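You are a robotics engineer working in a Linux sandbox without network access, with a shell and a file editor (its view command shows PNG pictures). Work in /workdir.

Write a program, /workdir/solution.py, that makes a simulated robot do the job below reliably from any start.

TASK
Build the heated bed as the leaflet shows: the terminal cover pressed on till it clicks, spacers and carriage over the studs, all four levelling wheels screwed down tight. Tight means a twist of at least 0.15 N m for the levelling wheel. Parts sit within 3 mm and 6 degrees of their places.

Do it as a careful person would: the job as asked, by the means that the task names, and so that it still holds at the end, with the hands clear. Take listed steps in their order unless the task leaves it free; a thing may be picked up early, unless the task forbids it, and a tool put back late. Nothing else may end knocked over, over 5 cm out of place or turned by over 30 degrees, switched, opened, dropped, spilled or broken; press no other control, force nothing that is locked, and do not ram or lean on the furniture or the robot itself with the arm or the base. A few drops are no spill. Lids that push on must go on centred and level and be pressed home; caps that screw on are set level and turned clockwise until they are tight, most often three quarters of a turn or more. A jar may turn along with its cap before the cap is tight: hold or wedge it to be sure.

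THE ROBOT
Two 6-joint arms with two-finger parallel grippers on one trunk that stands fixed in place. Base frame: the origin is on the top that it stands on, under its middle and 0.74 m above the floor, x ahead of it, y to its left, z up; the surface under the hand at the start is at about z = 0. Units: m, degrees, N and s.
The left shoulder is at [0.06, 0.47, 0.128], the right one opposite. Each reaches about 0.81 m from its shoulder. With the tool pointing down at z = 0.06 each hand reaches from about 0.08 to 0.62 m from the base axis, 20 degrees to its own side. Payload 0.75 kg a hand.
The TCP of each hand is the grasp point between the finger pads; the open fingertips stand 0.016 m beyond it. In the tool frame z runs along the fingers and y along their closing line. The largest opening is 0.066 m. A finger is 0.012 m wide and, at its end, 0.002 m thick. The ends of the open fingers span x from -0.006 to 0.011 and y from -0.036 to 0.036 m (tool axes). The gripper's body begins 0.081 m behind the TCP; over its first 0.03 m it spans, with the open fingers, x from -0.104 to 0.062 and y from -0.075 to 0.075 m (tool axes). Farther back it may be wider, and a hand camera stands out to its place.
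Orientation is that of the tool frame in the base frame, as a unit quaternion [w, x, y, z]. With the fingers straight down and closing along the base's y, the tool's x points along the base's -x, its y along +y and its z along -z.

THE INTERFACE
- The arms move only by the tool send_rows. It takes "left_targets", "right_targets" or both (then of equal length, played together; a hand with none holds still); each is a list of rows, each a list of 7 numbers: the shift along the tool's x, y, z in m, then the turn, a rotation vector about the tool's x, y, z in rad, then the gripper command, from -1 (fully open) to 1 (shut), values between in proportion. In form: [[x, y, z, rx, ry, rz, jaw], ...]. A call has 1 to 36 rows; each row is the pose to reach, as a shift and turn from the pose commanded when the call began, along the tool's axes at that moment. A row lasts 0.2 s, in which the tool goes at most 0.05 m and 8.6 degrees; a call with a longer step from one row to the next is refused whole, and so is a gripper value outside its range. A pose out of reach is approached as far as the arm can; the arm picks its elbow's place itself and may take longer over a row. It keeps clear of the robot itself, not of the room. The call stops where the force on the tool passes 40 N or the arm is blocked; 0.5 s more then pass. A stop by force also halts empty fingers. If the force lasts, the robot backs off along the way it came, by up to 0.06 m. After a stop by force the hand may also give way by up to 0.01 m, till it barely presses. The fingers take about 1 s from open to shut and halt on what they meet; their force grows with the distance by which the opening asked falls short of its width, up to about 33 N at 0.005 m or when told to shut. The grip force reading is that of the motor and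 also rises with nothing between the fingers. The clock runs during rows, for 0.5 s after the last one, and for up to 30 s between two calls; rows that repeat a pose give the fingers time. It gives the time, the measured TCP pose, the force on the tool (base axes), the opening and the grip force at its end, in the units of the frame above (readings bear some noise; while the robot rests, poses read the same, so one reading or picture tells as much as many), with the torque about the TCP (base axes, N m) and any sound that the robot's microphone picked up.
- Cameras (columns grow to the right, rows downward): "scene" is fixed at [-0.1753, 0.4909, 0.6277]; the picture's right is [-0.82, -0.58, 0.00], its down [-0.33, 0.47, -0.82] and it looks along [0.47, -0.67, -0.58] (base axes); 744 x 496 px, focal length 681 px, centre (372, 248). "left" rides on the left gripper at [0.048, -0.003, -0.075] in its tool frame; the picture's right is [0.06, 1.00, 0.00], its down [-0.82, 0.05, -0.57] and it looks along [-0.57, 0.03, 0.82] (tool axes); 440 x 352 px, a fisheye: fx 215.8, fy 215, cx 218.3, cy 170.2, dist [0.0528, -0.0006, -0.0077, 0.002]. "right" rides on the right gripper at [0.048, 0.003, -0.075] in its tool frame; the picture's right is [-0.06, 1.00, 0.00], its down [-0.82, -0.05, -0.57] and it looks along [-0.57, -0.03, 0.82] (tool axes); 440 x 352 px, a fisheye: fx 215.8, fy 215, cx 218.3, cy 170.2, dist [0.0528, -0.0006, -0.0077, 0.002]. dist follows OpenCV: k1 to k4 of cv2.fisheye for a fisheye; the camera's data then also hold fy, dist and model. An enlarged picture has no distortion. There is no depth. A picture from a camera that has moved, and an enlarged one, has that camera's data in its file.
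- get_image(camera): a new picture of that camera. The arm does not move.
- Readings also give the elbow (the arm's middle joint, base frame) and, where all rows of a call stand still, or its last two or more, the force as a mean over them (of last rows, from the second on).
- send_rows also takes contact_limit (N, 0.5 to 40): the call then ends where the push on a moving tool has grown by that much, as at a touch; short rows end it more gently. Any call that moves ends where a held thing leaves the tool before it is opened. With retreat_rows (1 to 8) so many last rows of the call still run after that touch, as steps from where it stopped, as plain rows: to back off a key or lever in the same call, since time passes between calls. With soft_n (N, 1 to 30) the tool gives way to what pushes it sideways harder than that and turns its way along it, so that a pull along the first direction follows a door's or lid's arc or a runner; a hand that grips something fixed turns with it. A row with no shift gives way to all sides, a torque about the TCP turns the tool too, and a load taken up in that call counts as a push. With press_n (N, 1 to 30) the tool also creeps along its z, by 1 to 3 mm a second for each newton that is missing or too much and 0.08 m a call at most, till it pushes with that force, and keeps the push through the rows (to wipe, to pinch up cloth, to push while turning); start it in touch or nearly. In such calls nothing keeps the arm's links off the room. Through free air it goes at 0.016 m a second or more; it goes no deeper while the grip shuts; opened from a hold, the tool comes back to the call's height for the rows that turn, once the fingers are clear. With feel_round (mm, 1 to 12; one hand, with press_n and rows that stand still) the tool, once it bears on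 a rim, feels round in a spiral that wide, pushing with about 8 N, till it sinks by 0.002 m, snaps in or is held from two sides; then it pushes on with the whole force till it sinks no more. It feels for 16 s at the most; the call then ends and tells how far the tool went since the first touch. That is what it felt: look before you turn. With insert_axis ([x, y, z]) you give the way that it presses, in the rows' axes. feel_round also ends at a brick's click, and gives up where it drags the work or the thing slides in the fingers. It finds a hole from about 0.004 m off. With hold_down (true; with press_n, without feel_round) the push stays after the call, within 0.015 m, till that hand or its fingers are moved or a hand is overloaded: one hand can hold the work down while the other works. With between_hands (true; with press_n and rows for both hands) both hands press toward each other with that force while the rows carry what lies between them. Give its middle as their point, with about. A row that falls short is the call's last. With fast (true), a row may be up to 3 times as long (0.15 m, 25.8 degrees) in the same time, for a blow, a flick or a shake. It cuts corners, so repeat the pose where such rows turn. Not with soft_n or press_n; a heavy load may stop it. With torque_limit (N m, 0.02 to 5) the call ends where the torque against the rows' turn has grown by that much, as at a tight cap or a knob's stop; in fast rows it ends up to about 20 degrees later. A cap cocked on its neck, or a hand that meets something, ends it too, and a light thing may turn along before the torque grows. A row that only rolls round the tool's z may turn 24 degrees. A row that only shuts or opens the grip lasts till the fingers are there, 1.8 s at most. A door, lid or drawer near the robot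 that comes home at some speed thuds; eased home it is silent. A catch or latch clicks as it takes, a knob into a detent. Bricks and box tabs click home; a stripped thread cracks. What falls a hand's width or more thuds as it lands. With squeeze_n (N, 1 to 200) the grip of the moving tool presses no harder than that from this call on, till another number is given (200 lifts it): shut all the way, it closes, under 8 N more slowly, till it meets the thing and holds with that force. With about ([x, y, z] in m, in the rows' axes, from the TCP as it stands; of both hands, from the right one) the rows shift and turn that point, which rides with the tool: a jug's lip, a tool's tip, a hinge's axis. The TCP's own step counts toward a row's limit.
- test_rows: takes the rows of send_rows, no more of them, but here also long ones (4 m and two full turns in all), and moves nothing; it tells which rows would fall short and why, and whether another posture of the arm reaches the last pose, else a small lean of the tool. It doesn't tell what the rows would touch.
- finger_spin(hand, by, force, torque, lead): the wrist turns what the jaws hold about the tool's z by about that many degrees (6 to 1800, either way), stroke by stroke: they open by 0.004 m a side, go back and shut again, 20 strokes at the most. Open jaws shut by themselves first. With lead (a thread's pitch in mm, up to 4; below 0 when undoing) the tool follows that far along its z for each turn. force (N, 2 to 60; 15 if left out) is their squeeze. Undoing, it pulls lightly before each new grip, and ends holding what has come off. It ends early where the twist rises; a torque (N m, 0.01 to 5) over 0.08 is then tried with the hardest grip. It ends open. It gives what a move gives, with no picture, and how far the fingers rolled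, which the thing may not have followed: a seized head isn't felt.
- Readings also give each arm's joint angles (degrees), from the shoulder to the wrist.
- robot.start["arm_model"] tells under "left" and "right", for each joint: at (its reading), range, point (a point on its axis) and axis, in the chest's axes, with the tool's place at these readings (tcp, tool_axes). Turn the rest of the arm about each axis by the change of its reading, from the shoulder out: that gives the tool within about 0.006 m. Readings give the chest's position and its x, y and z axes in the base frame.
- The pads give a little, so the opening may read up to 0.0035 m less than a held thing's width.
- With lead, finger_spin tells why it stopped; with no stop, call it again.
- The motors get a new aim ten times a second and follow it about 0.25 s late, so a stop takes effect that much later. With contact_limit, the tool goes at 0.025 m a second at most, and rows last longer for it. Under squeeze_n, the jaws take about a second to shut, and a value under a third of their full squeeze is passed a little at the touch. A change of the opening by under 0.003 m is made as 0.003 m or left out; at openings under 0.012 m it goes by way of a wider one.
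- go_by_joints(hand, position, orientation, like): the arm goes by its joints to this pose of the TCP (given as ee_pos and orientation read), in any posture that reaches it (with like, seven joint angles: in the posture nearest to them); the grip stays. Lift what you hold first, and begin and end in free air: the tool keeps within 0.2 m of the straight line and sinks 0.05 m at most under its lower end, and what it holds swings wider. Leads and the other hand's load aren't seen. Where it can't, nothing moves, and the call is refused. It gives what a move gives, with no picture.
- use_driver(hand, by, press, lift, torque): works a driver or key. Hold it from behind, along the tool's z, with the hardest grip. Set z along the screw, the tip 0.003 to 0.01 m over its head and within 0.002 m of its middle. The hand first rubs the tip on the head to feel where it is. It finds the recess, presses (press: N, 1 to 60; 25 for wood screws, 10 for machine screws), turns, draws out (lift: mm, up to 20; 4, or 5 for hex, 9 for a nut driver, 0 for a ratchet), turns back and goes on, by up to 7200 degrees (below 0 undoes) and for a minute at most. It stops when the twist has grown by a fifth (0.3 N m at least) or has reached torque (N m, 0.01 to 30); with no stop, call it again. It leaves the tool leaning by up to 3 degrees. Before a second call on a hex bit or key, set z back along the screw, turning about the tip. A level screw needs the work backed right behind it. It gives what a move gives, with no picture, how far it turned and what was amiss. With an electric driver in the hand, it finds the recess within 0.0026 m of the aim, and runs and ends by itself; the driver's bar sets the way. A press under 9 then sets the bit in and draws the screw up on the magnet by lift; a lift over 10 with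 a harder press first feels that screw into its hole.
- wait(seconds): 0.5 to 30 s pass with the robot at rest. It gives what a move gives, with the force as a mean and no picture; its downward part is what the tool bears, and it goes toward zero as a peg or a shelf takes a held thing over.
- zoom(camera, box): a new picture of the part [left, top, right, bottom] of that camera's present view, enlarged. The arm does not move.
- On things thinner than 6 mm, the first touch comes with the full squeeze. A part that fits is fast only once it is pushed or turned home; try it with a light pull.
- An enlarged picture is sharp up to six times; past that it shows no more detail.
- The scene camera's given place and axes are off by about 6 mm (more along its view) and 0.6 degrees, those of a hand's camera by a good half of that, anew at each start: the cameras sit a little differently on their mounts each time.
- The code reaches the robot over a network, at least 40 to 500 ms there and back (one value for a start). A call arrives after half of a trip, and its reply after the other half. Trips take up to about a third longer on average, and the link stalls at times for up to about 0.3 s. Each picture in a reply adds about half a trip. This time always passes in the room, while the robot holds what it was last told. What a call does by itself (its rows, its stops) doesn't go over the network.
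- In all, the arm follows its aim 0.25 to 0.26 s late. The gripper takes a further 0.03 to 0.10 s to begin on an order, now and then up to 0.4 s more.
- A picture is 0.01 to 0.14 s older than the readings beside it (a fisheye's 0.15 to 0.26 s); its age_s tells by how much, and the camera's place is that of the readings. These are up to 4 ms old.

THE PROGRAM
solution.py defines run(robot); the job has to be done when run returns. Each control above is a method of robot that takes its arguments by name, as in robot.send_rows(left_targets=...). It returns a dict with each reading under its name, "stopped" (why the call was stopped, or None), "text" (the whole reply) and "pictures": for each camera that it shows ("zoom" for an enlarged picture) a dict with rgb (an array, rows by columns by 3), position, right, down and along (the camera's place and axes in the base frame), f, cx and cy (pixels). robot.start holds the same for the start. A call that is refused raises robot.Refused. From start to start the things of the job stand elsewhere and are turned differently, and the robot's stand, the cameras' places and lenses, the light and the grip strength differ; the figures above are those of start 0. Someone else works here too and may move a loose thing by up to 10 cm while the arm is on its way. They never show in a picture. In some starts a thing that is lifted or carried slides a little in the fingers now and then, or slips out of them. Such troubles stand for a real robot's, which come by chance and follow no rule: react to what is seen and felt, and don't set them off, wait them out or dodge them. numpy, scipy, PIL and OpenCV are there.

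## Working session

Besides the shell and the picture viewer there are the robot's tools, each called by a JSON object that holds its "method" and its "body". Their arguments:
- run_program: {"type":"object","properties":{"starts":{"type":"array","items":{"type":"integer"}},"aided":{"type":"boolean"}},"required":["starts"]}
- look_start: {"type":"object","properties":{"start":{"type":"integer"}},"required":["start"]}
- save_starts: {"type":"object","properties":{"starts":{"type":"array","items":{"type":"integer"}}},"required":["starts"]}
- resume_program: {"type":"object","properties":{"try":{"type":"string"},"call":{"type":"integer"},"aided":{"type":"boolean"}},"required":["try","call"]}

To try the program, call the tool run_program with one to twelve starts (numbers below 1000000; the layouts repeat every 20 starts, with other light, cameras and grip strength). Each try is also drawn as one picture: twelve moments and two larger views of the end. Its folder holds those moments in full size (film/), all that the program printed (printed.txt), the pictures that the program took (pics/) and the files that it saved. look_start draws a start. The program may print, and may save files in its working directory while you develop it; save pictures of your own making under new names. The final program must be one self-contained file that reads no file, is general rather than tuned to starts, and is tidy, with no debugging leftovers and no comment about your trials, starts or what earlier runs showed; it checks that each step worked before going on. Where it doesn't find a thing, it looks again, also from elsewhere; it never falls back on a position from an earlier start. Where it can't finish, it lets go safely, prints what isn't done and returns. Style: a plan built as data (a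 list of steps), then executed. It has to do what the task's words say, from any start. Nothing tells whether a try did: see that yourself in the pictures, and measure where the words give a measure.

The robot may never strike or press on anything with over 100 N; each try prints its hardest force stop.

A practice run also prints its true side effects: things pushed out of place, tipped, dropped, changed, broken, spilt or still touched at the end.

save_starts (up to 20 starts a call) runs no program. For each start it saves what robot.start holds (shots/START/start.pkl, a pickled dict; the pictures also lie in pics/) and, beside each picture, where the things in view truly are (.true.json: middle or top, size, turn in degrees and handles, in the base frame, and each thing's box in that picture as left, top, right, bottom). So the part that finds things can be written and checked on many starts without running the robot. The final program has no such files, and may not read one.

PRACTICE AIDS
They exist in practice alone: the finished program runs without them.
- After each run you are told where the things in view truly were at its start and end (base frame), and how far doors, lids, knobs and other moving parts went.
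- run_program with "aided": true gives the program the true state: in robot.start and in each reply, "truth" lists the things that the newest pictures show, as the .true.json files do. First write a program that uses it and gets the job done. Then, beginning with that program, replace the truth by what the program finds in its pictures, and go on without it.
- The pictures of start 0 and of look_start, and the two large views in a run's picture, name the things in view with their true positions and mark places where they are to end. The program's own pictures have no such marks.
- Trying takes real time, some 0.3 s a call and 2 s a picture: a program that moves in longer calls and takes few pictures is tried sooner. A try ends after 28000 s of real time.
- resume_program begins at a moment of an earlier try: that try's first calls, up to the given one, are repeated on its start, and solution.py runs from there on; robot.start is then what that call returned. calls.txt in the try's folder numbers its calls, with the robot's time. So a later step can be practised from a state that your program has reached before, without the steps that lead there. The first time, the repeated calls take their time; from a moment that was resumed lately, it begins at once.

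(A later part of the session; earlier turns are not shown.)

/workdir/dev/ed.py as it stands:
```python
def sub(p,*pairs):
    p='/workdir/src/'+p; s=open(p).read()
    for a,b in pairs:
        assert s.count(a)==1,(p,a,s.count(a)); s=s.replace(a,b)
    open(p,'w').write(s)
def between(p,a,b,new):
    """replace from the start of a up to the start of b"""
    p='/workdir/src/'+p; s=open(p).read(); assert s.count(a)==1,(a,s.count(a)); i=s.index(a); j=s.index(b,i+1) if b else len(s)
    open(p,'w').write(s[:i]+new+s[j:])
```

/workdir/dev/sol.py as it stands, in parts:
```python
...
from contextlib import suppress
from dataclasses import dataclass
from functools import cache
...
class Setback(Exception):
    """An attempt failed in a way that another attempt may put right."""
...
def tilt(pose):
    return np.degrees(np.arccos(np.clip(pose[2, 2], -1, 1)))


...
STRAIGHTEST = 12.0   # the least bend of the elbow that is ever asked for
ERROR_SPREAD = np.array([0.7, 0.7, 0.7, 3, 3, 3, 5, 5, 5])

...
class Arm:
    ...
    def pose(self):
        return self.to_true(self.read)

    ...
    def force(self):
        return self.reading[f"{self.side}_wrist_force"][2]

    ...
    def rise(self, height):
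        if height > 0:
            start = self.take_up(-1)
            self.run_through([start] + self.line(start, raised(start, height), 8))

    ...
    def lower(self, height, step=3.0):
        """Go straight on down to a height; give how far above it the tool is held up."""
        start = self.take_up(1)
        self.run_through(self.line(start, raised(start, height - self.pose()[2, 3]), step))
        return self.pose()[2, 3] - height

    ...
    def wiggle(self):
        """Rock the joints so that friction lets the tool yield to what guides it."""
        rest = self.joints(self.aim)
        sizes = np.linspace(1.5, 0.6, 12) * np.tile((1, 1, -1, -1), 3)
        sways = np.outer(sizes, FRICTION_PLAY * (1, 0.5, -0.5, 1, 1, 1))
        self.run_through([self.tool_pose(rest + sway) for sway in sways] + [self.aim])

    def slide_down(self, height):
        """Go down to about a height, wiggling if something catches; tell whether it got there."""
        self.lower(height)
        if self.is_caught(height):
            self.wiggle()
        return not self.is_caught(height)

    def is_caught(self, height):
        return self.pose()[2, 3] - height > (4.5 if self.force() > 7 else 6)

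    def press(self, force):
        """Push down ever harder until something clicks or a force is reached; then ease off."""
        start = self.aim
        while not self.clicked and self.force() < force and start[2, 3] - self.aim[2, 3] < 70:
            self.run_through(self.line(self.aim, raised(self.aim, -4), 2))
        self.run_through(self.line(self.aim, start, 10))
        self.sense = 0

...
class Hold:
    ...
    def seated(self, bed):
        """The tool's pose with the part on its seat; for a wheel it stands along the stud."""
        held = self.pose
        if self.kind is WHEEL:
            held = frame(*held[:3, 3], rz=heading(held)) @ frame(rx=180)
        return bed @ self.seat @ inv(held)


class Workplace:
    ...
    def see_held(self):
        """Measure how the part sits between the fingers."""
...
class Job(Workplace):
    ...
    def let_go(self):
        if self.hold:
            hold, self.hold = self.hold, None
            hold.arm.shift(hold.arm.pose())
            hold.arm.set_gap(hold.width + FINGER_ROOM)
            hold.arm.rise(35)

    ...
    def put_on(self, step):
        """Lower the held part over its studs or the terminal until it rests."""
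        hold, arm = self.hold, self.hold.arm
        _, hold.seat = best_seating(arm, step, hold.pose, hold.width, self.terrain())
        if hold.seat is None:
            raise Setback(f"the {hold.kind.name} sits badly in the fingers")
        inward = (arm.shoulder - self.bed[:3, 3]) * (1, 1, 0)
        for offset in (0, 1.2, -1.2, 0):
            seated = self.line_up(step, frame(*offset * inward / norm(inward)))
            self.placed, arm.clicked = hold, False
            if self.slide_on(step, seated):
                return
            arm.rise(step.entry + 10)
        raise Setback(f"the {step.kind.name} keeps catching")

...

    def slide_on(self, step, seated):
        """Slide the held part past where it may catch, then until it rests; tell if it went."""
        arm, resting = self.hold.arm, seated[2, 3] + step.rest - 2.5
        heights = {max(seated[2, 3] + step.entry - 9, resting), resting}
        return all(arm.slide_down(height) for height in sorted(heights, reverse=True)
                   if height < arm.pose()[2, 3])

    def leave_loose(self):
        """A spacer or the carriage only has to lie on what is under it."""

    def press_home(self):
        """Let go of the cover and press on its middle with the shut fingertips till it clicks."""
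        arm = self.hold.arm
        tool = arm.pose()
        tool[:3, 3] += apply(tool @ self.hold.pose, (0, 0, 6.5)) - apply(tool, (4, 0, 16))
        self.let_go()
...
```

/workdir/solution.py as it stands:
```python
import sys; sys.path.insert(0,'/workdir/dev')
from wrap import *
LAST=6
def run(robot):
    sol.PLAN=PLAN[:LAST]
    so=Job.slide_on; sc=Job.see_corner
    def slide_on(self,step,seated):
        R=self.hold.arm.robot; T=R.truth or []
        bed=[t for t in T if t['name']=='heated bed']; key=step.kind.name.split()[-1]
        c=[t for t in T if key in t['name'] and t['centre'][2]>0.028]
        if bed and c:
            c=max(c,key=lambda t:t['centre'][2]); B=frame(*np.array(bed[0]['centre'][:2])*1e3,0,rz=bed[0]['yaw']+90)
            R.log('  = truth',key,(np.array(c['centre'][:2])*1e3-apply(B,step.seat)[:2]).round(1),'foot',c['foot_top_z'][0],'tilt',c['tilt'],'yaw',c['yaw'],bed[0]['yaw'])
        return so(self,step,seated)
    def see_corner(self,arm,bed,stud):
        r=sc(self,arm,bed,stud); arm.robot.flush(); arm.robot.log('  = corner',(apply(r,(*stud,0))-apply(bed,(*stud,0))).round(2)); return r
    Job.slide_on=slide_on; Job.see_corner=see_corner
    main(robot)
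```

```bash
cd /workdir && rm -rf src_041 && cp -r src src_041 && cp dev/sol.py dev/sol_041.py && python3 - <<'E'
import re,glob,numpy as np
# free-sinking force readings (lower in close_on / line_up with small held-up)
F=[]
for f in glob.glob('runs/0[2-4]*/log.txt'):
    L=open(f).read().split('\n')
    for i,l in enumerate(L):
        m=re.search(r'= lower (\S+) F (\S+)',l)
        if m and i+1<len(L) and ('squeeze_n' in L[i+1] or 'zoom' in L[i+1]) and float(m[1])<1.5: F.append((float(m[2]),f))
v=np.array([x for x,_ in F]); print(len(v),np.percentile(v,[1,50,90,99,100])); print(sorted(F)[-8:])
E
PYTHONPATH=dev python3 - <<'E'
from ed import *
between('d_arm.py','    def slide_down(self, height):','    def press(self, force):','''    def slide_down(self, height):
        """Go down by stages that can't push hard, wiggling where something catches, until the
        tool rests near a height; tell whether it got there."""
        caught_at = np.inf
        while (left := self.pose()[2, 3] - height) > 0.5:
            if self.force() < BEARING_FORCE:
                self.lower(height + max(0, left - (SLIDING_FORCE - self.force()) / STIFFNESS))
            elif left < 4.5:
                break
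            elif left > caught_at - 3:
                return False
            else:
                caught_at = left
                self.wiggle()
        return True

''')
sub('d_arm.py',('ERROR_SPREAD =','''STIFFNESS = 1.15     # N for each mm by which the aim lies under what the tool rests on
BEARING_FORCE = 7.0  # N: more than friction alone gives while the tool sinks
SLIDING_FORCE = 14.0   # N: less than it takes to shift a part in the fingers
ERROR_SPREAD ='''))
sub('h_job.py',('''            self.placed, arm.clicked = hold, False
            if self.slide_on(step, seated):
                return
            arm.rise(step.entry + 10)
''','''            self.placed, arm.clicked = replace(hold), False
            if self.slide_on(step, seated):
                return
            self.back_off(step, seated)
'''))
between('h_job.py','    def slide_on(self, step, seated):','    def leave_loose(self):','''    def slide_on(self, step, seated):
        """Slide the held part down until it rests; tell whether it went all the way."""
        return self.hold.arm.slide_down(seated[2, 3] + step.rest - 2.5)

    def back_off(self, step, seated):
        """Lift a part that has caught, unless it is wedged and would take the bed along."""
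        hold, arm = self.hold, self.hold.arm
        self.see_held()
        depth = seated[2, 3] + step.entry - arm.pose()[2, 3]
        if depth > 7 or tilt(inv(self.placed.pose) @ hold.pose) > 8:
            self.let_go()
            raise Setback(f"the {step.kind.name} has wedged")
        arm.rise(step.entry + 10)

''')
sub('a_geom.py',('from dataclasses import dataclass','from dataclasses import dataclass, replace'))
E
./build.sh; grep -n "def slide_down" -A18 dev/sol.py; grep -n "def back_off" -B6 -A12 dev/sol.py; cat build.sh; cat dev/ed.py
```

```text
1185 [1.1   2.6   3.2   3.816 7.1  ]
[(4.2, 'runs/022_start9/log.txt'), (4.2, 'runs/036_start34/log.txt'), (4.4, 'runs/022_start2/log.txt'), (4.5, 'runs/024_start34/log.txt'), (4.8, 'runs/024_start28/log.txt'), (4.8, 'runs/040_start43/log.txt'), (4.9, 'runs/022_start5/log.txt'), (7.1, 'runs/040_start17/log.txt')]
527:    def slide_down(self, height):
528-        """Go down by stages that can't push hard, wiggling where something catches, until the
529-        tool rests near a height; tell whether it got there."""
530-        caught_at = np.inf
531-        while (left := self.pose()[2, 3] - height) > 0.5:
532-            if self.force() < BEARING_FORCE:
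533-                self.lower(height + max(0, left - (SLIDING_FORCE - self.force()) / STIFFNESS))
534-            elif left < 4.5:
535-                break
536-            elif left > caught_at - 3:
537-                return False
538-            else:
539-                caught_at = left
540-                self.wiggle()
541-        return True
542-
543-    def press(self, force):
544-        """Push down ever harder until something clicks or a force is reached; then ease off."""
545-        start = self.aim
1405-        return hold.seated(bed)
1406-
1407-    def slide_on(self, step, seated):
1408-        """Slide the held part down until it rests; tell whether it went all the way."""
1409-        return self.hold.arm.slide_down(seated[2, 3] + step.rest - 2.5)
1410-
1411:    def back_off(self, step, seated):
1412-        """Lift a part that has caught, unless it is wedged and would take the bed along."""
1413-        hold, arm = self.hold, self.hold.arm
1414-        self.see_held()
1415-        depth = seated[2, 3] + step.entry - arm.pose()[2, 3]
1416-        if depth > 7 or tilt(inv(self.placed.pose) @ hold.pose) > 8:
1417-            self.let_go()
1418-            raise Setback(f"the {step.kind.name} has wedged")
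1419-        arm.rise(step.entry + 10)
1420-
1421-    def leave_loose(self):
1422-        """A spacer or the carriage only has to lie on what is under it."""
1423-
#!/bin/bash
cd /workdir/src; cat [a-z]_*.py > /workdir/dev/sol.py
def sub(p,*pairs):
    p='/workdir/src/'+p; s=open(p).read()
    for a,b in pairs:
        assert s.count(a)==1,(p,a,s.count(a)); s=s.replace(a,b)
    open(p,'w').write(s)
def between(p,a,b,new):
    """replace from the start of a up to the start of b"""
    p='/workdir/src/'+p; s=open(p).read(); assert s.count(a)==1,(a,s.count(a)); i=s.index(a); j=s.index(b,i+1) if b else len(s)
    open(p,'w').write(s[:i]+new+s[j:])
```

{"method": "run_program", "body": {"starts": [43,34,23], "aided": true}}

```text
start 43: the program ran to its end; ended at 642 s after 356 calls; force stops 0; side effects: none; picture: runs/042_start43/film.png
truly, at the start (base frame, m): silicone spacer middle [0.301, 0.223, 0.009], turned 175.0 degrees; silicone spacer middle [0.25, -0.061, 0.019], turned -4.0 degrees; silicone spacer middle [0.203, 0.128, 0.009], turned 62.0 degrees; silicone spacer middle [0.184, -0.183, 0.009], turned 31.0 degrees; bed carriage middle [0.39, 0.12, 0.019], turned -84.0 degrees; terminal cover middle [0.245, -0.237, 0.017], turned -173.0 degrees; levelling wheel middle [0.335, -0.172, 0.016], turned 56.0 degrees; levelling wheel middle [0.318, -0.28, 0.016], turned -67.0 degrees; levelling wheel middle [0.452, -0.202, 0.016], turned -81.0 degrees; levelling wheel middle [0.452, -0.13, 0.016], turned -33.0 degrees; heated bed middle [0.35, -0.06, 0.027], turned -90.0 degrees; bed kit board middle [0.35, -0.06, 0.008], turned -90.0 degrees; heated bed leaflet middle [0.617, -0.04, 0.133], turned -84.0 degrees; folded teal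 t-shirt middle [0.322, -0.5, 0.052], turned -90.0 degrees; folded teal t-shirt middle [0.333, -0.501, 0.031], turned -89.0 degrees; folded teal t-shirt middle [0.324, -0.498, 0.01], turned -91.0 degrees
truly, at the end (base frame, m): silicone spacer middle [0.39, -0.108, 0.023], turned 33.0 degrees; silicone spacer middle [0.31, -0.108, 0.023], turned 85.0 degrees; silicone spacer middle [0.31, -0.012, 0.023], turned -107.0 degrees; silicone spacer middle [0.391, -0.012, 0.023], turned 17.0 degrees; bed carriage middle [0.35, -0.06, 0.04], turned -90.0 degrees; terminal cover middle [0.396, -0.06, 0.02], turned -90.0 degrees; levelling wheel middle [0.335, -0.172, 0.016], turned 56.0 degrees; levelling wheel middle [0.318, -0.28, 0.016], turned -67.0 degrees; levelling wheel middle [0.452, -0.202, 0.016], turned -81.0 degrees; levelling wheel middle [0.452, -0.13, 0.016], turned -33.0 degrees; teal t-shirt middle [0.365, 0.423, 0.039], its own corners (two of the hem, then the upper outer ends) [[0.361, 0.343, 0.006], [0.342, 0.419, 0.005], [0.464, 0.44, 0.005], [0.292, 0.363, 0.007]], the middle of its top edge [0.418, 0.514, 0.005], 17% lying open; folded teal t-shirt middle [0.322, -0.5, 0.052], turned -90.0 degrees; washing tub middle [0.375, 0.415, 0.03], turned 0.0 degrees; folded teal t-shirt middle [0.333, -0.501, 0.031], turned -89.0 degrees; folded teal t-shirt middle [0.324, -0.498, 0.01], turned -91.0 degrees; heated bed middle [0.35, -0.06, 0.027], turned -90.0 degrees
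press the terminal cover on: the terminal cover has been moved
The bed is built.

start 34: the program ran to its end; ended at 588 s after 359 calls; force stops 0; side effects: none; picture: runs/042_start34/film.png
truly, at the start (base frame, m): silicone spacer middle [0.218, 0.22, 0.009], turned 159.0 degrees; silicone spacer middle [0.201, 0.113, 0.009], turned -107.0 degrees; silicone spacer middle [0.288, 0.15, 0.019], turned 36.0 degrees; silicone spacer middle [0.302, 0.104, 0.019], turned 79.0 degrees; bed carriage middle [0.4, 0.157, 0.019], turned -108.0 degrees; terminal cover middle [0.219, -0.044, 0.014], turned -170.0 degrees; levelling wheel middle [0.448, -0.273, 0.016], turned -40.0 degrees; levelling wheel middle [0.379, -0.258, 0.016], turned 163.0 degrees; levelling wheel middle [0.454, -0.02, 0.016], turned -11.0 degrees; levelling wheel middle [0.417, -0.16, 0.016], turned -168.0 degrees; heated bed middle [0.35, -0.06, 0.027], turned -90.0 degrees; bed kit board middle [0.35, -0.06, 0.008], turned -90.0 degrees; teal t-shirt middle [0.365, 0.423, 0.039], its own corners (two of the hem, then the upper outer ends) [[0.361, 0.343, 0.006], [0.342, 0.419, 0.005], [0.464, 0.44, 0.005], [0.292, 0.363, 0.007]], the middle of its top edge [0.418, 0.514, 0.005], 17% lying open; heated bed leaflet middle [0.636, -0.136, 0.133], turned -95.0 degrees; washing tub middle [0.375, 0.415, 0.03], turned 0.0 degrees; folded teal t-shirt middle [0.322, -0.5, 0.052], turned -90.0 degrees
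truly, at the end (base frame, m): silicone spacer middle [0.392, -0.107, 0.023], turned -70.0 degrees; silicone spacer middle [0.391, -0.012, 0.023], turned -127.0 degrees; silicone spacer middle [0.31, -0.012, 0.023], turned -60.0 degrees; silicone spacer middle [0.312, -0.108, 0.023], turned -134.0 degrees; bed carriage middle [0.351, -0.06, 0.04], turned 90.0 degrees; terminal cover middle [0.397, -0.059, 0.02], turned 90.0 degrees; levelling wheel middle [0.448, -0.273, 0.016], turned -40.0 degrees; levelling wheel middle [0.379, -0.258, 0.016], turned 163.0 degrees; levelling wheel middle [0.454, -0.02, 0.016], turned -11.0 degrees; levelling wheel middle [0.417, -0.16, 0.016], turned -168.0 degrees; teal t-shirt middle [0.365, 0.423, 0.039], its own corners (two of the hem, then the upper outer ends) [[0.361, 0.343, 0.006], [0.342, 0.419, 0.005], [0.464, 0.44, 0.005], [0.292, 0.363, 0.007]], the middle of its top edge [0.418, 0.514, 0.005], 17% lying open; folded teal t-shirt middle [0.322, -0.5, 0.052], turned -90.0 degrees; washing tub middle [0.375, 0.415, 0.03], turned 0.0 degrees; folded teal t-shirt middle [0.333, -0.501, 0.031], turned -89.0 degrees; folded teal t-shirt middle [0.324, -0.498, 0.01], turned -91.0 degrees; heated bed middle [0.351, -0.06, 0.027], turned -90.0 degrees
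press the terminal cover on: the terminal cover has been moved
press the terminal cover on: what looked like a loose terminal cover is none
The bed is built.

start 23: the program ran to its end; ended at 526 s after 300 calls; force stops 0; side effects: none; picture: runs/042_start23/film.png
truly, at the start (base frame, m): silicone spacer middle [0.301, 0.223, 0.009], turned 175.0 degrees; silicone spacer middle [0.25, -0.061, 0.019], turned -4.0 degrees; silicone spacer middle [0.203, 0.128, 0.009], turned 62.0 degrees; silicone spacer middle [0.184, -0.183, 0.009], turned 31.0 degrees; bed carriage middle [0.39, 0.12, 0.019], turned -84.0 degrees; terminal cover middle [0.245, -0.237, 0.017], turned -173.0 degrees; levelling wheel middle [0.335, -0.172, 0.016], turned 56.0 degrees; levelling wheel middle [0.318, -0.28, 0.016], turned -67.0 degrees; levelling wheel middle [0.452, -0.202, 0.016], turned -81.0 degrees; levelling wheel middle [0.452, -0.13, 0.016], turned -33.0 degrees; heated bed middle [0.35, -0.06, 0.027], turned -90.0 degrees; bed kit board middle [0.35, -0.06, 0.008], turned -90.0 degrees; heated bed leaflet middle [0.617, -0.04, 0.133], turned -84.0 degrees; teal t-shirt middle [0.365, 0.423, 0.039], its own corners (two of the hem, then the upper outer ends) [[0.361, 0.343, 0.006], [0.342, 0.419, 0.005], [0.464, 0.44, 0.005], [0.292, 0.363, 0.007]], the middle of its top edge [0.418, 0.514, 0.005], 17% lying open; washing tub middle [0.375, 0.415, 0.03], turned 0.0 degrees; folded teal t-shirt middle [0.322, -0.5, 0.052], turned -90.0 degrees
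truly, at the end (base frame, m): silicone spacer middle [0.392, -0.108, 0.023], turned 48.0 degrees; silicone spacer middle [0.311, -0.108, 0.023], turned 170.0 degrees; silicone spacer middle [0.311, -0.012, 0.023], turned -94.0 degrees; silicone spacer middle [0.392, -0.011, 0.023], turned 28.0 degrees; bed carriage middle [0.352, -0.06, 0.04], turned -90.0 degrees; terminal cover middle [0.398, -0.06, 0.02], turned 90.0 degrees; levelling wheel middle [0.335, -0.172, 0.016], turned 56.0 degrees; levelling wheel middle [0.318, -0.28, 0.016], turned -67.0 degrees; levelling wheel middle [0.452, -0.202, 0.016], turned -81.0 degrees; levelling wheel middle [0.452, -0.13, 0.016], turned -33.0 degrees; teal t-shirt middle [0.365, 0.423, 0.039], its own corners (two of the hem, then the upper outer ends) [[0.361, 0.343, 0.006], [0.342, 0.419, 0.005], [0.464, 0.44, 0.005], [0.292, 0.363, 0.007]], the middle of its top edge [0.418, 0.514, 0.005], 17% lying open; folded teal t-shirt middle [0.322, -0.5, 0.052], turned -90.0 degrees; washing tub middle [0.375, 0.415, 0.03], turned 0.0 degrees; folded teal t-shirt middle [0.333, -0.501, 0.031], turned -89.0 degrees; folded teal t-shirt middle [0.324, -0.498, 0.01], turned -91.0 degrees; heated bed middle [0.352, -0.06, 0.027], turned -90.0 degrees
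The bed is built.
```

```bash
cd /workdir && python3 dev/lu.py runs/042*/log.txt | cut -c1-200; grep -h "SAY" runs/042*/log.txt; diff <(cat src/[a-z]_*.py) dev/sol.py && echo built-current
```

```text
042_start23 cover r   0 held [-0.1 -0.6] pitch 0.0 st [3] bed [0.  0.1] z 13.3 -0.8/2.4 0.7/3.3 1.7/7.0
042_start23 space r -10 held [-0.5  0. ] pitch 0.2 st [4] bed [0.1 0.1] z 13.3 0.3/2.7 4.8/9.6 W 5.0/1.8 -0.9/2.8 1.9/7.1
042_start23 space r   0 held [-0.7  0. ] pitch -0.0 st [2] bed [0.  0.1] z 14.0 1.5/3.2 -0.7/2.9 0.6/2.5 -0.5/3.2 1.6/8.2
042_start23 space l   0 held [-0.2 -0.5] pitch 0.0 st [2] bed [ 0.4 -0.1] z 14.7 -0.2/2.4 1.5/2.7 -3.1/2.2 1.7/2.9 1.0/9.0
042_start23 space r   0 held [-2.7  1.7] pitch -0.0 st [5] bed [ 0.  -0.1] z 13.0 -0.2/4.0 -0.0/3.1 -0.8/2.7 0.6/2.1 1.5/8.4
042_start23 carri l -20 held [-0.1 -0.6] pitch 0.1 st [3] bed [0.5 0. ] z 13.3 0.5/1.0 0.6/2.7 3.1/5.9 1.4/7.6
042_start34 cover r  35 held [ 1.4 -1.8] pitch -37.9 st [1] bed [0.1 0.1] z 13.7 -0.0/3.5 0.0/3.0 2.3/6.7 2.2/9.6
042_start34 space r -20 held [-0.7 -1.1] pitch -0.5 st [4] bed [ 1.5 -0.4] z 13.3 0.4/2.8 4.9/6.5 5.8/12.8 W 0.6/2.6 0.3/6.0 2.4/8.4
042_start34 space r -20 held [-1.6  0.3] pitch -0.5 st [3, 3] bed [-0.1  1. ] z 13.1 -0.1/3.1 -0.8/3.0 -0.0/2.8 0.8/3.8 -0.3/1.9 3.0/9.3
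042_start34 space l   0 held [ 1.  -0.6] pitch 1.1 st [4] bed [ 0.3 -0.2] z 13.4 0.6/2.0 -0.6/2.3 -0.3/2.1 0.6/2.7 2.0/7.5
042_start34 space r   0 held [-1.2 -1.6] pitch -0.0 st [1, 3] bed [0.2 0.6] z 13.0 0.3/3.4 -1.4/2.1 0.9/3.1 0.2/2.4 -0.0/1.5 2.7/6.5 2.6/11.1
042_start34 carri l  20 held [ 1.3 -0.8] pitch 1.7 st [2, 2] bed [0.6 0.3] z 14.8 -0.2/1.6 0.9/1.9 5.3/10.7 W 3.3/5.3 3.1/9.1
042_start43 cover r   0 held [1.  0.3] pitch 0.0 st [3] bed [0.4 0.2] z 13.4 -0.8/3.1 0.1/1.9 2.2/8.1
042_start43 space r -10 held [-1.2  0.1] pitch 0.2 st [4] bed [0.8 0. ] z 13.6 -3.5/7.9 W 4.2/2.8 -0.4/3.0 -1.3/2.2 2.5/7.2
042_start43 space r   0 held [-1.1  1.6] pitch 0.6 st [3] bed [0.2 0.4] z 14.1 -1.1/1.5 3.1/3.3 0.3/3.1 -0.6/2.3 2.2/8.3
042_start43 space l   0 held [-0.9  0.2] pitch 0.6 st [7] bed [ 1.5 -0.9] z 14.7 -3.9/1.6 8.3/12.0 W 3.2/1.9 2.4/3.0 2.2/8.1
042_start43 space r   0 held [-1.6  0.7] pitch 0.6 st [1, 1, 1] bed [0.  0.5] z 14.2 -0.6/2.7 0.3/1.8 -0.1/3.1 1.7/3.2 -0.1/2.9 -0.6/3.9 1.2/5.3 1.2/8.7
042_start43 carri l -20 held [ 0.6 -1.5] pitch -0.5 st [3, 1, 4, 1, 1] bed [-0.5  0. ] z 13.1 0.6/2.4 0.3/1.9 -0.4/1.1 1.1/2.1 0.4/0.8 9.3/12.6 W
042_start43 carri l -20 held [ 0.6 -1.4] pitch -0.5 st [6, 7] bed [-0.2 -0.1] z 14.2 0.1/1.8 1.2/1.8 0.2/2.3 3.7/7.9
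** SAY The bed is built.
** SAY press the terminal cover on: the terminal cover has been moved
** SAY press the terminal cover on: what looked like a loose terminal cover is none
** SAY The bed is built.
** SAY press the terminal cover on: the terminal cover has been moved
** SAY The bed is built.
built-current
```

```bash
cd /workdir && sed -i 's/^LAST=6/LAST=10/' solution.py && head -4 solution.py
```

```text
import sys; sys.path.insert(0,'/workdir/dev')
from wrap import *
LAST=10
def run(robot):
```

{"method": "run_program", "body": {"starts": [43,35,30], "aided": true}}

```text
start 43: the program ran to its end; ended at 1717 s after 1078 calls; force stops 0; side effects: none; picture: runs/043_start43/film.png
truly, at the start (base frame, m): silicone spacer middle [0.301, 0.223, 0.009], turned 175.0 degrees; silicone spacer middle [0.25, -0.061, 0.019], turned -4.0 degrees; silicone spacer middle [0.203, 0.128, 0.009], turned 62.0 degrees; silicone spacer middle [0.184, -0.183, 0.009], turned 31.0 degrees; bed carriage middle [0.39, 0.12, 0.019], turned -84.0 degrees; terminal cover middle [0.245, -0.237, 0.017], turned -173.0 degrees; levelling wheel middle [0.335, -0.172, 0.016], turned 56.0 degrees; levelling wheel middle [0.318, -0.28, 0.016], turned -67.0 degrees; levelling wheel middle [0.452, -0.202, 0.016], turned -81.0 degrees; levelling wheel middle [0.452, -0.13, 0.016], turned -33.0 degrees; heated bed middle [0.35, -0.06, 0.027], turned -90.0 degrees; bed kit board middle [0.35, -0.06, 0.008], turned -90.0 degrees; heated bed leaflet middle [0.617, -0.04, 0.133], turned -84.0 degrees; folded teal t-shirt middle [0.322, -0.5, 0.052], turned -90.0 degrees; folded teal t-shirt middle [0.333, -0.501, 0.031], turned -89.0 degrees; folded teal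 t-shirt middle [0.324, -0.498, 0.01], turned -91.0 degrees
truly, at the end (base frame, m): silicone spacer middle [0.391, -0.109, 0.023], turned 126.0 degrees; silicone spacer middle [0.312, -0.108, 0.023], turned 85.0 degrees; silicone spacer middle [0.313, -0.013, 0.023], turned -126.0 degrees; silicone spacer middle [0.393, -0.013, 0.023], turned 27.0 degrees; bed carriage middle [0.352, -0.061, 0.04], turned -91.0 degrees; terminal cover middle [0.398, -0.061, 0.02], turned 89.0 degrees; levelling wheel middle [0.311, -0.108, 0.04], turned 151.0 degrees; levelling wheel middle [0.392, -0.013, 0.04], turned -114.0 degrees; levelling wheel middle [0.312, -0.012, 0.04], turned -71.0 degrees; levelling wheel middle [0.391, -0.109, 0.04], turned 178.0 degrees; teal t-shirt middle [0.365, 0.423, 0.039], its own corners (two of the hem, then the upper outer ends) [[0.361, 0.343, 0.006], [0.342, 0.419, 0.005], [0.464, 0.44, 0.005], [0.292, 0.363, 0.007]], the middle of its top edge [0.418, 0.514, 0.005], 17% lying open; folded teal t-shirt middle [0.322, -0.5, 0.052], turned -90.0 degrees; washing tub middle [0.375, 0.415, 0.03], turned 0.0 degrees; folded teal t-shirt middle [0.333, -0.501, 0.031], turned -89.0 degrees; folded teal t-shirt middle [0.324, -0.498, 0.01], turned -91.0 degrees; heated bed middle [0.352, -0.061, 0.027], turned -91.0 degrees
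put a spacer over stud 1: the spacer has wedged
put a spacer over stud 3: the spacer has wedged
The bed is built.

start 35: the program ran to its end; ended at 1522 s after 1096 calls; force stops 0; side effects: none; picture: runs/043_start35/film.png
truly, at the start (base frame, m): silicone spacer middle [0.211, 0.155, 0.008], turned -90.0 degrees; silicone spacer middle [0.235, -0.057, 0.019], turned -62.0 degrees; silicone spacer middle [0.195, -0.04, 0.009], turned -11.0 degrees; silicone spacer middle [0.21, -0.125, 0.009], turned -132.0 degrees; bed carriage middle [0.39, 0.159, 0.019], turned 44.0 degrees; terminal cover middle [0.268, 0.022, 0.017], turned 92.0 degrees; levelling wheel middle [0.313, -0.192, 0.016], turned -23.0 degrees; levelling wheel middle [0.466, -0.248, 0.016], turned 165.0 degrees; levelling wheel middle [0.401, 0.049, 0.016], turned -178.0 degrees; levelling wheel middle [0.408, -0.252, 0.016], turned 6.0 degrees; heated bed middle [0.35, -0.06, 0.027], turned -90.0 degrees; bed kit board middle [0.35, -0.06, 0.008], turned -90.0 degrees; heated bed leaflet middle [0.623, -0.069, 0.133], turned -95.0 degrees; teal t-shirt middle [0.365, 0.423, 0.039], its own corners (two of the hem, then the upper outer ends) [[0.361, 0.343, 0.006], [0.342, 0.419, 0.005], [0.464, 0.44, 0.005], [0.292, 0.363, 0.007]], the middle of its top edge [0.418, 0.514, 0.005], 17% lying open; washing tub middle [0.375, 0.415, 0.03], turned 0.0 degrees; folded teal t-shirt middle [0.322, -0.5, 0.052], turned -90.0 degrees
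truly, at the end (base frame, m): silicone spacer middle [0.393, -0.108, 0.023], turned 131.0 degrees; silicone spacer middle [0.312, -0.108, 0.023], turned 12.0 degrees; silicone spacer middle [0.314, -0.012, 0.023], turned -24.0 degrees; silicone spacer middle [0.394, -0.012, 0.023], turned -67.0 degrees; bed carriage middle [0.353, -0.061, 0.04], turned -90.0 degrees; terminal cover middle [0.399, -0.061, 0.02], turned 90.0 degrees; levelling wheel middle [0.393, -0.013, 0.04], turned -89.0 degrees; levelling wheel middle [0.313, -0.013, 0.04], turned 164.0 degrees; levelling wheel middle [0.393, -0.109, 0.04], turned 18.0 degrees; levelling wheel middle [0.313, -0.109, 0.04], turned 109.0 degrees; teal t-shirt middle [0.365, 0.423, 0.039], its own corners (two of the hem, then the upper outer ends) [[0.361, 0.343, 0.006], [0.342, 0.419, 0.005], [0.464, 0.44, 0.005], [0.292, 0.363, 0.007]], the middle of its top edge [0.418, 0.514, 0.005], 17% lying open; folded teal t-shirt middle [0.322, -0.5, 0.052], turned -90.0 degrees; washing tub middle [0.375, 0.415, 0.03], turned 0.0 degrees; folded teal t-shirt middle [0.333, -0.501, 0.031], turned -89.0 degrees; folded teal t-shirt middle [0.324, -0.498, 0.01], turned -91.0 degrees; heated bed middle [0.353, -0.061, 0.027], turned -90.0 degrees
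The bed is built.

start 30: the program ran to its end; ended at 1577 s after 1052 calls; force stops 0; side effects: none; picture: runs/043_start30/film.png
truly, at the start (base frame, m): silicone spacer middle [0.314, 0.192, 0.019], turned 171.0 degrees; silicone spacer middle [0.21, 0.108, 0.009], turned 159.0 degrees; silicone spacer middle [0.217, -0.063, 0.009], turned 128.0 degrees; silicone spacer middle [0.274, 0.082, 0.019], turned 12.0 degrees; bed carriage middle [0.367, 0.101, 0.019], turned -9.0 degrees; terminal cover middle [0.24, -0.218, 0.017], turned -11.0 degrees; levelling wheel middle [0.337, -0.171, 0.016], turned -16.0 degrees; levelling wheel middle [0.318, -0.28, 0.016], turned -67.0 degrees; levelling wheel middle [0.415, -0.2, 0.016], turned -44.0 degrees; levelling wheel middle [0.454, -0.113, 0.016], turned 132.0 degrees; heated bed middle [0.35, -0.06, 0.027], turned -90.0 degrees; bed kit board middle [0.35, -0.06, 0.008], turned -90.0 degrees; heated bed leaflet middle [0.603, -0.128, 0.133], turned -92.0 degrees; teal t-shirt middle [0.365, 0.423, 0.039], its own corners (two of the hem, then the upper outer ends) [[0.361, 0.343, 0.006], [0.342, 0.419, 0.005], [0.464, 0.44, 0.005], [0.292, 0.363, 0.007]], the middle of its top edge [0.418, 0.514, 0.005], 17% lying open; washing tub middle [0.375, 0.415, 0.03], turned 0.0 degrees; folded teal t-shirt middle [0.322, -0.5, 0.052], turned -90.0 degrees
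truly, at the end (base frame, m): silicone spacer middle [0.392, -0.108, 0.023], turned 114.0 degrees; silicone spacer middle [0.313, -0.011, 0.023], turned -54.0 degrees; silicone spacer middle [0.394, -0.012, 0.023], turned 157.0 degrees; silicone spacer middle [0.312, -0.106, 0.023], turned -168.0 degrees; bed carriage middle [0.353, -0.06, 0.04], turned -91.0 degrees; terminal cover middle [0.398, -0.06, 0.02], turned -91.0 degrees; levelling wheel middle [0.312, -0.107, 0.04], turned 78.0 degrees; levelling wheel middle [0.393, -0.012, 0.04], turned -116.0 degrees; levelling wheel middle [0.313, -0.011, 0.04], turned -49.0 degrees; levelling wheel middle [0.392, -0.108, 0.04], turned -13.0 degrees; teal t-shirt middle [0.365, 0.423, 0.039], its own corners (two of the hem, then the upper outer ends) [[0.361, 0.343, 0.006], [0.342, 0.419, 0.005], [0.464, 0.44, 0.005], [0.292, 0.363, 0.007]], the middle of its top edge [0.418, 0.514, 0.005], 17% lying open; folded teal t-shirt middle [0.322, -0.5, 0.052], turned -90.0 degrees; washing tub middle [0.375, 0.415, 0.03], turned 0.0 degrees; folded teal t-shirt middle [0.333, -0.501, 0.031], turned -89.0 degrees; folded teal t-shirt middle [0.324, -0.498, 0.01], turned -91.0 degrees; heated bed middle [0.352, -0.06, 0.027], turned -91.0 degrees
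The bed is built.
```

```bash
cd /workdir && python3 dev/lu.py runs/043*/log.txt | cut -c1-200; grep -n "has wedged" runs/043_start43/log.txt; for n in $(grep -n "has wedged" runs/043_start43/log.txt | cut -d: -f1); do sed -n "$((n-32)),$((n+28))p" runs/043_start43/log.txt | cut -c1-150; echo ------; done
```

```text
043_start30 cover r   0 held [0.  0.5] pitch 0.6 st [5] bed [-0.1  0. ] z 13.4 -0.9/2.4 1.7/3.0 1.8/8.2
043_start30 space r -10 held [-0.4  0.1] pitch 0.2 st [1, 5, 1] bed [-0.1  0.2] z 13.5 -0.9/2.2 -0.2/2.6 1.2/3.4 -0.6/2.7 0.2/3.2 0.1/2.4 2.3/8.5
043_start30 space r -20 held [-0.6  3. ] pitch 0.7 st [1] bed [-0.3  0.1] z 13.6 0.6/1.3 0.6/3.1 -0.0/2.6 0.1/2.1 1.9/5.3 1.8/9.8
043_start30 space l   0 held [-1.  -0.2] pitch 0.6 st [4] bed [-0.1  0. ] z 13.3 -0.6/1.5 6.1/11.4 W 5.2/3.0 -0.1/3.4 1.9/8.1
043_start30 space r   0 held [-0.2 -0.4] pitch 0.0 st [1, 1, 1] bed [ 0.2 -0.1] z 13.5 -0.5/1.9 -0.1/2.9 -0.4/1.7 -0.4/3.5 0.5/2.8 -1.2/2.3 2.6/6.1 2.5/11.7
043_start30 carri l -20 held [ 0.2 -1.4] pitch 0.1 st [5, 2] bed [-0.1  0. ] z 13.2 -0.4/0.6 1.3/2.9 0.1/1.8 2.9/5.0 2.2/10.7
043_start30 wheel r   0 held [ 0.5 -0.6] pitch -0.6 st [4, 3] bed [0.2 0.7] z 13.6 -1.0/2.5 0.5/2.3 0.2/3.7 2.2/8.4
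043_start30 wheel r   0 held [-1.2 -0.6] pitch -0.6 st [4] bed [0.1 0.3] z 13.9 0.5/3.0 -0.1/4.2 1.9/6.7 1.9/9.9
043_start30 wheel r   0 held [-0.2 -0.5] pitch 0.0 st [1, 3, 1, 7] bed [-0.2  0.2] z 13.7 0.7/2.6 0.1/2.6 -0.7/2.5 0.6/1.6 0.6/5.6 2.1/10.0
043_start30 wheel r   0 held [ 0.1 -0.4] pitch -0.0 st [1] bed [-0.1  0. ] z 13.6 0.6/1.2 1.3/2.6 2.1/10.5
043_start35 cover r   0 held [ 1.1 -0.7] pitch -0.0 st [4] bed [-0.1 -0.1] z 13.6 1.1/2.1 0.0/2.6 2.1/8.0
043_start35 space r -10 held [-0.  -0.4] pitch 0.2 st [2] bed [ 0.3 -0.2] z 13.1 -0.1/2.4 -0.2/3.2 -0.5/2.1 0.4/2.5 2.4/8.0
043_start35 space r   0 held [ 0.  -0.7] pitch 0.0 st [2, 2] bed [-0.2  0.4] z 13.2 -0.2/2.5 0.1/2.2 4.6/10.2 W 5.3/7.2 W 5.3/3.5 1.9/9.5
043_start35 space r   0 held [-0.9  0.4] pitch 0.6 st [4, 2, 4, 4] bed [-0.2  0. ] z 13.0 1.2/2.5 -0.1/3.0 -0.9/1.7 0.2/2.9 -0.7/3.4 -0.2/2.3 0.9/2.9 2.6/7.5
043_start35 space r   0 held [-1.1  0.1] pitch 0.0 st [1, 1, 3] bed [-0.2 -0.3] z 13.5 0.1/2.9 -0.2/2.2 -0.6/2.8 0.6/3.8 -0.8/1.8 1.5/2.5 2.2/8.7
043_start35 carri l -20 held [-0.3 -0.6] pitch -0.5 st [7, 4, 4] bed [-0.1 -0.4] z 12.9 0.0/2.4 0.9/1.6 1.8/2.6 3.3/10.8 W 4.1/1.5 2.5/7.3
043_start35 wheel r   0 held [ 0.3 -0.7] pitch -0.0 st [6, 1, 7] bed [-0.1  0.1] z 13.5 0.5/2.7 0.6/3.0 1.2/2.0 -0.5/6.1 1.9/9.3
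043_start35 wheel r   0 held [ 0.2 -0.8] pitch 0.0 st [5, 1] bed [-0.1  0. ] z 13.3 -0.4/2.0 0.4/2.2 0.4/5.7 2.1/9.2
043_start35 wheel r   0 held [ 0.2 -0.6] pitch 0.6 st [4] bed [ 0.2 -0.1] z 13.0 0.1/3.0 4.0/11.9 W 1.9/7.5
043_start35 wheel r   0 held [ 0.1 -0.8] pitch -0.0 st [1] bed [ 0.4 -0.1] z 13.5 -0.1/3.3 5.3/10.4 W 2.1/9.8
043_start43 cover r   0 held [ 0.3 -0.4] pitch -0.0 st [5] bed [-0.2  0. ] z 13.6 0.3/2.4 0.7/2.5 2.1/7.6
043_start43 space r -10 held [-0.2  2.7] pitch -0.4 st [2, 1] bed [-2.4 -2.7] z 13.7 2.3/2.3 2.6/2.0 1.1/2.8 -0.5/2.7 -0.5/2.2 4.5/11.5 W 4.5/11.1
043_start43 space r   0 held [-0.9 -0.1] pitch 0.0 st [4, 7, 2] bed [-0.2  0.3] z 14.0 -0.1/1.7 -0.7/1.7 1.4/3.4 0.2/3.0 -1.1/2.1 0.3/3.1 2.3/10.2
043_start43 space l   0 held [-1.7 -1.7] pitch 11.5 st [1, 1, 1, 1] bed [-0.2  1. ] z 13.9 -0.7/0.1 -2.0/-0.1 0.6/1.8 0.2/0.7 6.3/11.3 W 5.4/12.1
043_start43 space r   0 held [0.6 0.1] pitch 0.0 st [3] bed [-0.2  0. ] z 13.8 -0.2/2.2 1.6/3.4 -0.7/3.0 1.3/3.7 1.9/9.2
043_start43 carri l -20 held [ 0.  -0.5] pitch 0.1 st [2] bed [0.6 0.2] z 12.9 -1.7/1.3 1.2/2.3 4.4/9.8
043_start43 wheel r   0 held [ 0.1 -0.3] pitch -0.0 st [2, 3, 3] bed [-0.1  0. ] z 13.6 -0.9/2.1 1.2/2.4 0.2/2.6 4.7/12.9 W 2.1/10.0
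043_start43 wheel r   0 held [-0.8 -0.8] pitch -0.0 st [2] bed [-0.1  0. ] z 13.9 -0.3/2.5 1.2/3.0 2.4/8.8
043_start43 wheel r   0 held [-0.6 -0.7] pitch 0.0 st [5, 1] bed [-0.4  0. ] z 14.2 -0.3/3.4 0.7/2.1 -0.0/6.3 1.9/7.9
043_start43 wheel r   0 held [0.6 1.2] pitch -1.1 st [2, 4] bed [ 0.2 -0.1] z 13.3 -0.1/2.8 1.8/1.8 4.1/11.5 W 2.3/7.8
232:** SAY put a spacer over stud 1: the spacer has wedged
444:** SAY put a spacer over stud 3: the spacer has wedged
#126 zoom camera=right box=[52, 0, 372, 146]
   fit#126 mat n=3 score=0.97 [346.5 -54.8  13.7] d [-1.4 -1.9  0.7  0.1  0.1  0.1] tilt 0.1
#127 zoom camera=right box=[150, 39, 271, 148]
   fit#127 mat n=2 score=1.00 [345.5 -55.5  13.7] d [-1.  -0.8 -0.   0.   0.  -0. ] tilt 0.2
  = corner [-1.02 -0.77 -0.  ]
#128 t=235 send_rows R9 [389.1  -9.9  75.5] F [1.7 3.1 2.4] Tz -0.04 gap 14.6 9.2
  = settle 1 [ 0.2 -0.1 -0.6  0.  -0.  -0.1]
#129 t=236 send_rows R2 [389.   -9.5  73.2] F [0. 1. 2.] Tz 0.01 gap 14.6 9.2
  = lower 2.6 F 2.0
#130 zoom camera=right box=[174, 106, 244, 192]
   fit#130 spacer n=1 score=0.97 [ 3.6 -0.1 14. ] d [ 0.   0.  -0.1 -0.2 -0.   0. ] tilt 169.8
  = see_held [ 3.6 -0.1 14. ] axis [-0.17 -0.03 -0.98] gap 14.6
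  = truth spacer [-2. -1.] foot 0.05 tilt 2 yaw 28.0 -90.0
#131 t=238 send_rows R4 [389.9  -9.5  63.9] F [0.5 3.5 2.8] Tz -0.07 gap 15.0 10.9
  = lower 1.1 F 2.8
#132 t=240 send_rows R4 [390.5  -9.1  53.7] F [0.9 1.3 2.7] Tz -0.07 gap 15.0 11.4
  = lower -0.5 F 2.7
#133 t=241 send_rows R4 [390.2  -9.6  43.4] F [0.2 0.4 2.2] Tz -0.03 gap 15.0 10.6
  = lower -0.5 F 2.2
#134 t=243 send_rows R3 [390.2  -9.6  39.1] F [ 1.8  2.2 11.5] Tz 0.02 gap 15.0 11.2
  = lower 4.5 F 11.5
> wiggle
#135 t=246 send_rows R13 [390.6  -9.1  39.1] F [-2.4 -2.1  6.5] Tz 0.0 gap 15.0 11.3
#136 t=247 send_rows R2 [390.6  -9.   39.1] F [-3.8 -4.2 11.1] Tz 0.02 gap 15.0 10.9
  = lower 4.5 F 11.1
#137 zoom camera=right box=[174, 106, 244, 192]
   fit#137 spacer n=1 score=0.85 [ 4.5 -0.1 15.5] d [ 0.8  0.   1.5  0.9  0.1 -0.6] tilt 169.9
  = see_held [ 4.5 -0.1 15.5] axis [-0.18 -0.01 -0.98] gap 15.0
> let_go
#138 t=249 send_rows R1 [390.5  -9.4  39.1] F [-4.5 -6.   0.8] Tz -0.08 gap 15.0 10.9
#139 t=251 send_rows R3 [390.6  -9.7  39.1] F [-3.  -3.7 -1.9] Tz -0.07 gap 30.1 0.1
#140 t=253 send_rows R6 [391.9  -8.3  71.8] F [-0.1  0.8 -4.2] Tz -0.06 gap 30.1 0.2
** SAY put a spacer over stud 1: the spacer has wedged
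> see_seat spacer
#141 t=254 send_rows R2 [392.1 -11.3  72.7] F [-5.1 -7.5 -1.4] Tz 0.03 gap 30.1 0.0
#142 zoom camera=right box=[61, 0, 382, 147]
   fit#142 mat n=3 score=0.97 [347.1 -54.9  13.6] d [ 0.5 -0.1  0.6  0.1  0.  -0.1] tilt 0.1
#143 zoom camera=right box=[179, 69, 256, 157]
   fit#143 spacer n=2 score=0.90 [388.7  -9.2  23.2] d [-0.1 -0.9 -3.5  0.5 -0.1 -0. ] tilt 0.6
  = see_seat 0.5
> take_again spacer
#144 t=257 send_rows R8 [391.6  -9.8  65.8] F [0.8 2.3 2. ] Tz -0.05 gap 30.1 0.0
  = settle 1 [ 1.2  0.3  1.8  0.2  0.  -0.1]
#145 zoom camera=right box=[168, 65, 257, 165]
   fit#145 spacer n=2 score=0.93 [388.6  -9.2  23.2] d [-0.1 -0.1  0.   0.2 -0.1 -0.5] tilt 0.8
#146 t=260 send_rows R8 [390.1 -10.3  54.1] F [1.2 2.3 2.9] Tz -0.04 gap 30.1 0.0
  = settle 1 [-0.2 -0.1  0.1 -0.1 -0.1 -0. ]
#147 t=262 send_rows R6 [390.4 -10.   39. ] F [-0.1  1.2  3.3] Tz 0.02 gap 30.1 0.1
  = lower 1.4 F 3.3
#148 t=263 send_rows R3 squeeze_n=12 [390.5  -9.7  38.8] F [-1.5 -1.8  2.5] Tz -0.05 gap 15.8 6.2
#149 zoom camera=right box=[174, 104, 244, 189]
   fit#149 spacer n=1 score=0.85 [ 3.8 -0.1 15.5] d [-0.2 -0.1  0.2  1.2  0.1 -0.8] tilt 169.9
  = see_held [ 3.8 -0.1 15.5] axis [-0.18 -0.01 -0.98] gap 15.8
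#150 t=265 send_rows R2 [390.8  -9.9  38.3] F [1.  1.8 8.2] Tz 0.01 gap 15.2 10.2
  = lower 2.9 F 8.2
> let_go
#151 t=266 send_rows R1 [390.9  -9.8  38.4] F [0.5 2.3 3.9] Tz 0.03 gap 15.2 10.3
#152 t=267 send_rows R3 [391.   -9.9  38.4] F [ 2.2  3.2 -0.3] Tz -0.04 gap 30.2 0.0
#153 t=269 send_rows R6 [391.2 -10.7  70.3] F [-0.9  0.1 -4.6] Tz -0.11 gap 30.2 0.2
> see_seat spacer
#154 t=271 send_rows R2 [391.9 -10.9  77.7] F [-6.7 -9.6 -0.4] Tz -0.06 gap 30.2 0.1
------
  = lower -2.0 F -0.1
#232 zoom camera=left box=[182, 92, 262, 183]
   fit#232 spacer n=1 score=0.92 [ 1.9  0.1 12.1] d [ 0. -0.  0.  0.  0. -0.] tilt 179.9
  = see_held [ 1.9  0.1 12.1] axis [-0.  0. -1.] gap 14.7
#233 t=418 send_rows L9 [310.7  -8.2  72.6] F [-4.1  7.1  0.4] Tz -0.05 gap 14.7 9.7
  = settle 1 [-0.   0.1 -1.3  0.3  0.1 -0.3]
#234 t=420 send_rows L2 [310.9  -9.3  69. ] F [ 2.1 -3.6  1.8] Tz 0.03 gap 14.7 9.3
  = lower 0.6 F 1.8
#235 zoom camera=left box=[182, 92, 262, 183]
   fit#235 spacer n=1 score=0.92 [ 1.9  0.1 12.1] d [-0.  -0.   0.   0.2  0.   0.1] tilt 179.7
  = see_held [ 1.9  0.1 12.1] axis [-0.    0.01 -1.  ] gap 14.7
#236 t=423 send_rows L9 [310.8  -8.4  74.4] F [-1.   4.1  1.2] Tz -0.07 gap 14.7 9.7
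  = settle 1 [ 0.1 -0.1  0.5 -0.3  0.   0.2]
#237 t=424 send_rows L2 [310.8  -8.5  68.6] F [-2.3  4.7  0.7] Tz -0.03 gap 14.7 10.1
  = lower 0.2 F 0.7
#238 zoom camera=left box=[182, 92, 262, 183]
   fit#238 spacer n=1 score=0.92 [ 1.9  0.1 12.1] d [-0.  0.  0. -0.  0. -0.] tilt 179.7
  = see_held [ 1.9  0.1 12.1] axis [-0.  0. -1.] gap 14.7
  = truth spacer [ 0. -1.] foot 0.046 tilt 1 yaw -121.0 -90.0
#239 t=426 send_rows L4 [311.7  -9.6  63.3] F [ 2.9 -4.7 11.3] Tz 0.06 gap 15.4 11.2
  = lower 6.3 F 11.3
> wiggle
#240 t=430 send_rows L13 [311.8  -9.5  63. ] F [-1.2  2.2  6.8] Tz 0.02 gap 15.4 10.8
#241 t=431 send_rows L3 [312.7  -9.9  62.1] F [ 1.1 -0.9 12.1] Tz 0.05 gap 15.4 10.9
  = lower 5.4 F 12.1
#242 zoom camera=left box=[182, 92, 262, 183]
   fit#242 spacer n=7 score=1.00 [ 1.3  0.1 11.2] d [ -0.5  -0.   -0.9  -0.  -11.7   0.2] tilt 168.3
  = see_held [ 1.3  0.1 11.2] axis [ 0.2   0.   -0.98] gap 15.4
> let_go
#243 t=433 send_rows L1 [312.8  -9.8  61.7] F [ 0.9 -1.5  3.1] Tz -0.07 gap 15.4 11.4
#244 t=434 send_rows L3 [313.1 -10.2  61.6] F [ 3.5 -6.4  0.3] Tz -0.05 gap 30.2 0.2
#245 t=436 send_rows L6 [312.7 -10.2  96.2] F [-0.4  0.  -3.3] Tz -0.03 gap 30.2 0.1
** SAY put a spacer over stud 3: the spacer has wedged
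> see_seat spacer
#246 t=437 send_rows L3 [312.3  -9.2  79.1] F [ 1.6 -1.4  2.5] Tz -0.05 gap 30.2 0.1
#247 zoom camera=left box=[103, 0, 387, 149]
   fit#247 mat n=3 score=1.00 [348.6 -59.7  14.3] d [ 0.1  0.1 -0.  -0.2  0.1 -0. ] tilt 0.6
#248 zoom camera=left box=[183, 68, 259, 148]
   fit#248 spacer n=2 score=0.97 [310.   -9.4  23.9] d [-0.4  0.7  1.   0.3  0.3  0.1] tilt 0.6
  = see_seat 1.0
> take_again spacer
#249 t=441 send_rows L8 [311.   -8.7  66.2] F [ 0.1 -0.9  2.6] Tz -0.07 gap 30.2 0.1
  = settle 1 [ 0.6 -0.1  2.9 -0.4 -0.3  0.2]
#250 zoom camera=left box=[173, 67, 265, 163]
   fit#250 spacer n=2 score=0.95 [310.   -9.2  24. ] d [0.  0.2 0.  0.  0.1 0.7] tilt 0.7
#251 t=444 send_rows L8 [310.4  -8.8  52.8] F [ 0.  -0.5  2. ] Tz -0.03 gap 30.2 0.0
  = settle 1 [ 0.  -0.4 -0.6  0.3  0.1 -0.5]
#252 t=446 send_rows L6 [310.5  -9.5  36.3] F [ 0.8 -0.9  1.8] Tz 0.01 gap 30.2 0.1
  = lower 0.2 F 1.8
#253 t=447 send_rows L3 squeeze_n=12 [310.   -8.9  34.8] F [ 0.2  0.3 -0.2] Tz -0.03 gap 15.8 2.3
#254 zoom camera=left box=[181, 93, 262, 184]
   fit#254 spacer n=1 score=0.81 [ 3.   0.1 10.9] d [ 1.8  0.1 -1.3  0.3  0.  -0. ] tilt 179.5
  = see_held [ 3.   0.1 10.9] axis [-0.01  0.01 -1.  ] gap 15.8
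#255 t=449 send_rows L2 [310.1  -9.6  34.8] F [-2.5  4.8  5.9] Tz 0.01 gap 15.4 9.9
  = lower 4.3 F 5.9
#256 t=450 send_rows L2 [310.1  -9.7  34.8] F [-0.1 -0.3 12.1] Tz -0.03 gap 15.4 9.5
  = lower 4.3 F 12.1
> let_go
#257 t=451 send_rows L1 [310.2  -9.7  34.8] F [-2.7  5.6  3.1] Tz -0.01 gap 15.4 10.3
#258 t=452 send_rows L3 [309.6  -8.6  33.9] F [-2.5  4.5 -0.9] Tz -0.09 gap 30.2 0.2
#259 t=454 send_rows L6 [309.6  -9.4  65.7] F [ 0.7 -0.3 -3.1] Tz -0.07 gap 30.2 0.1
------
```

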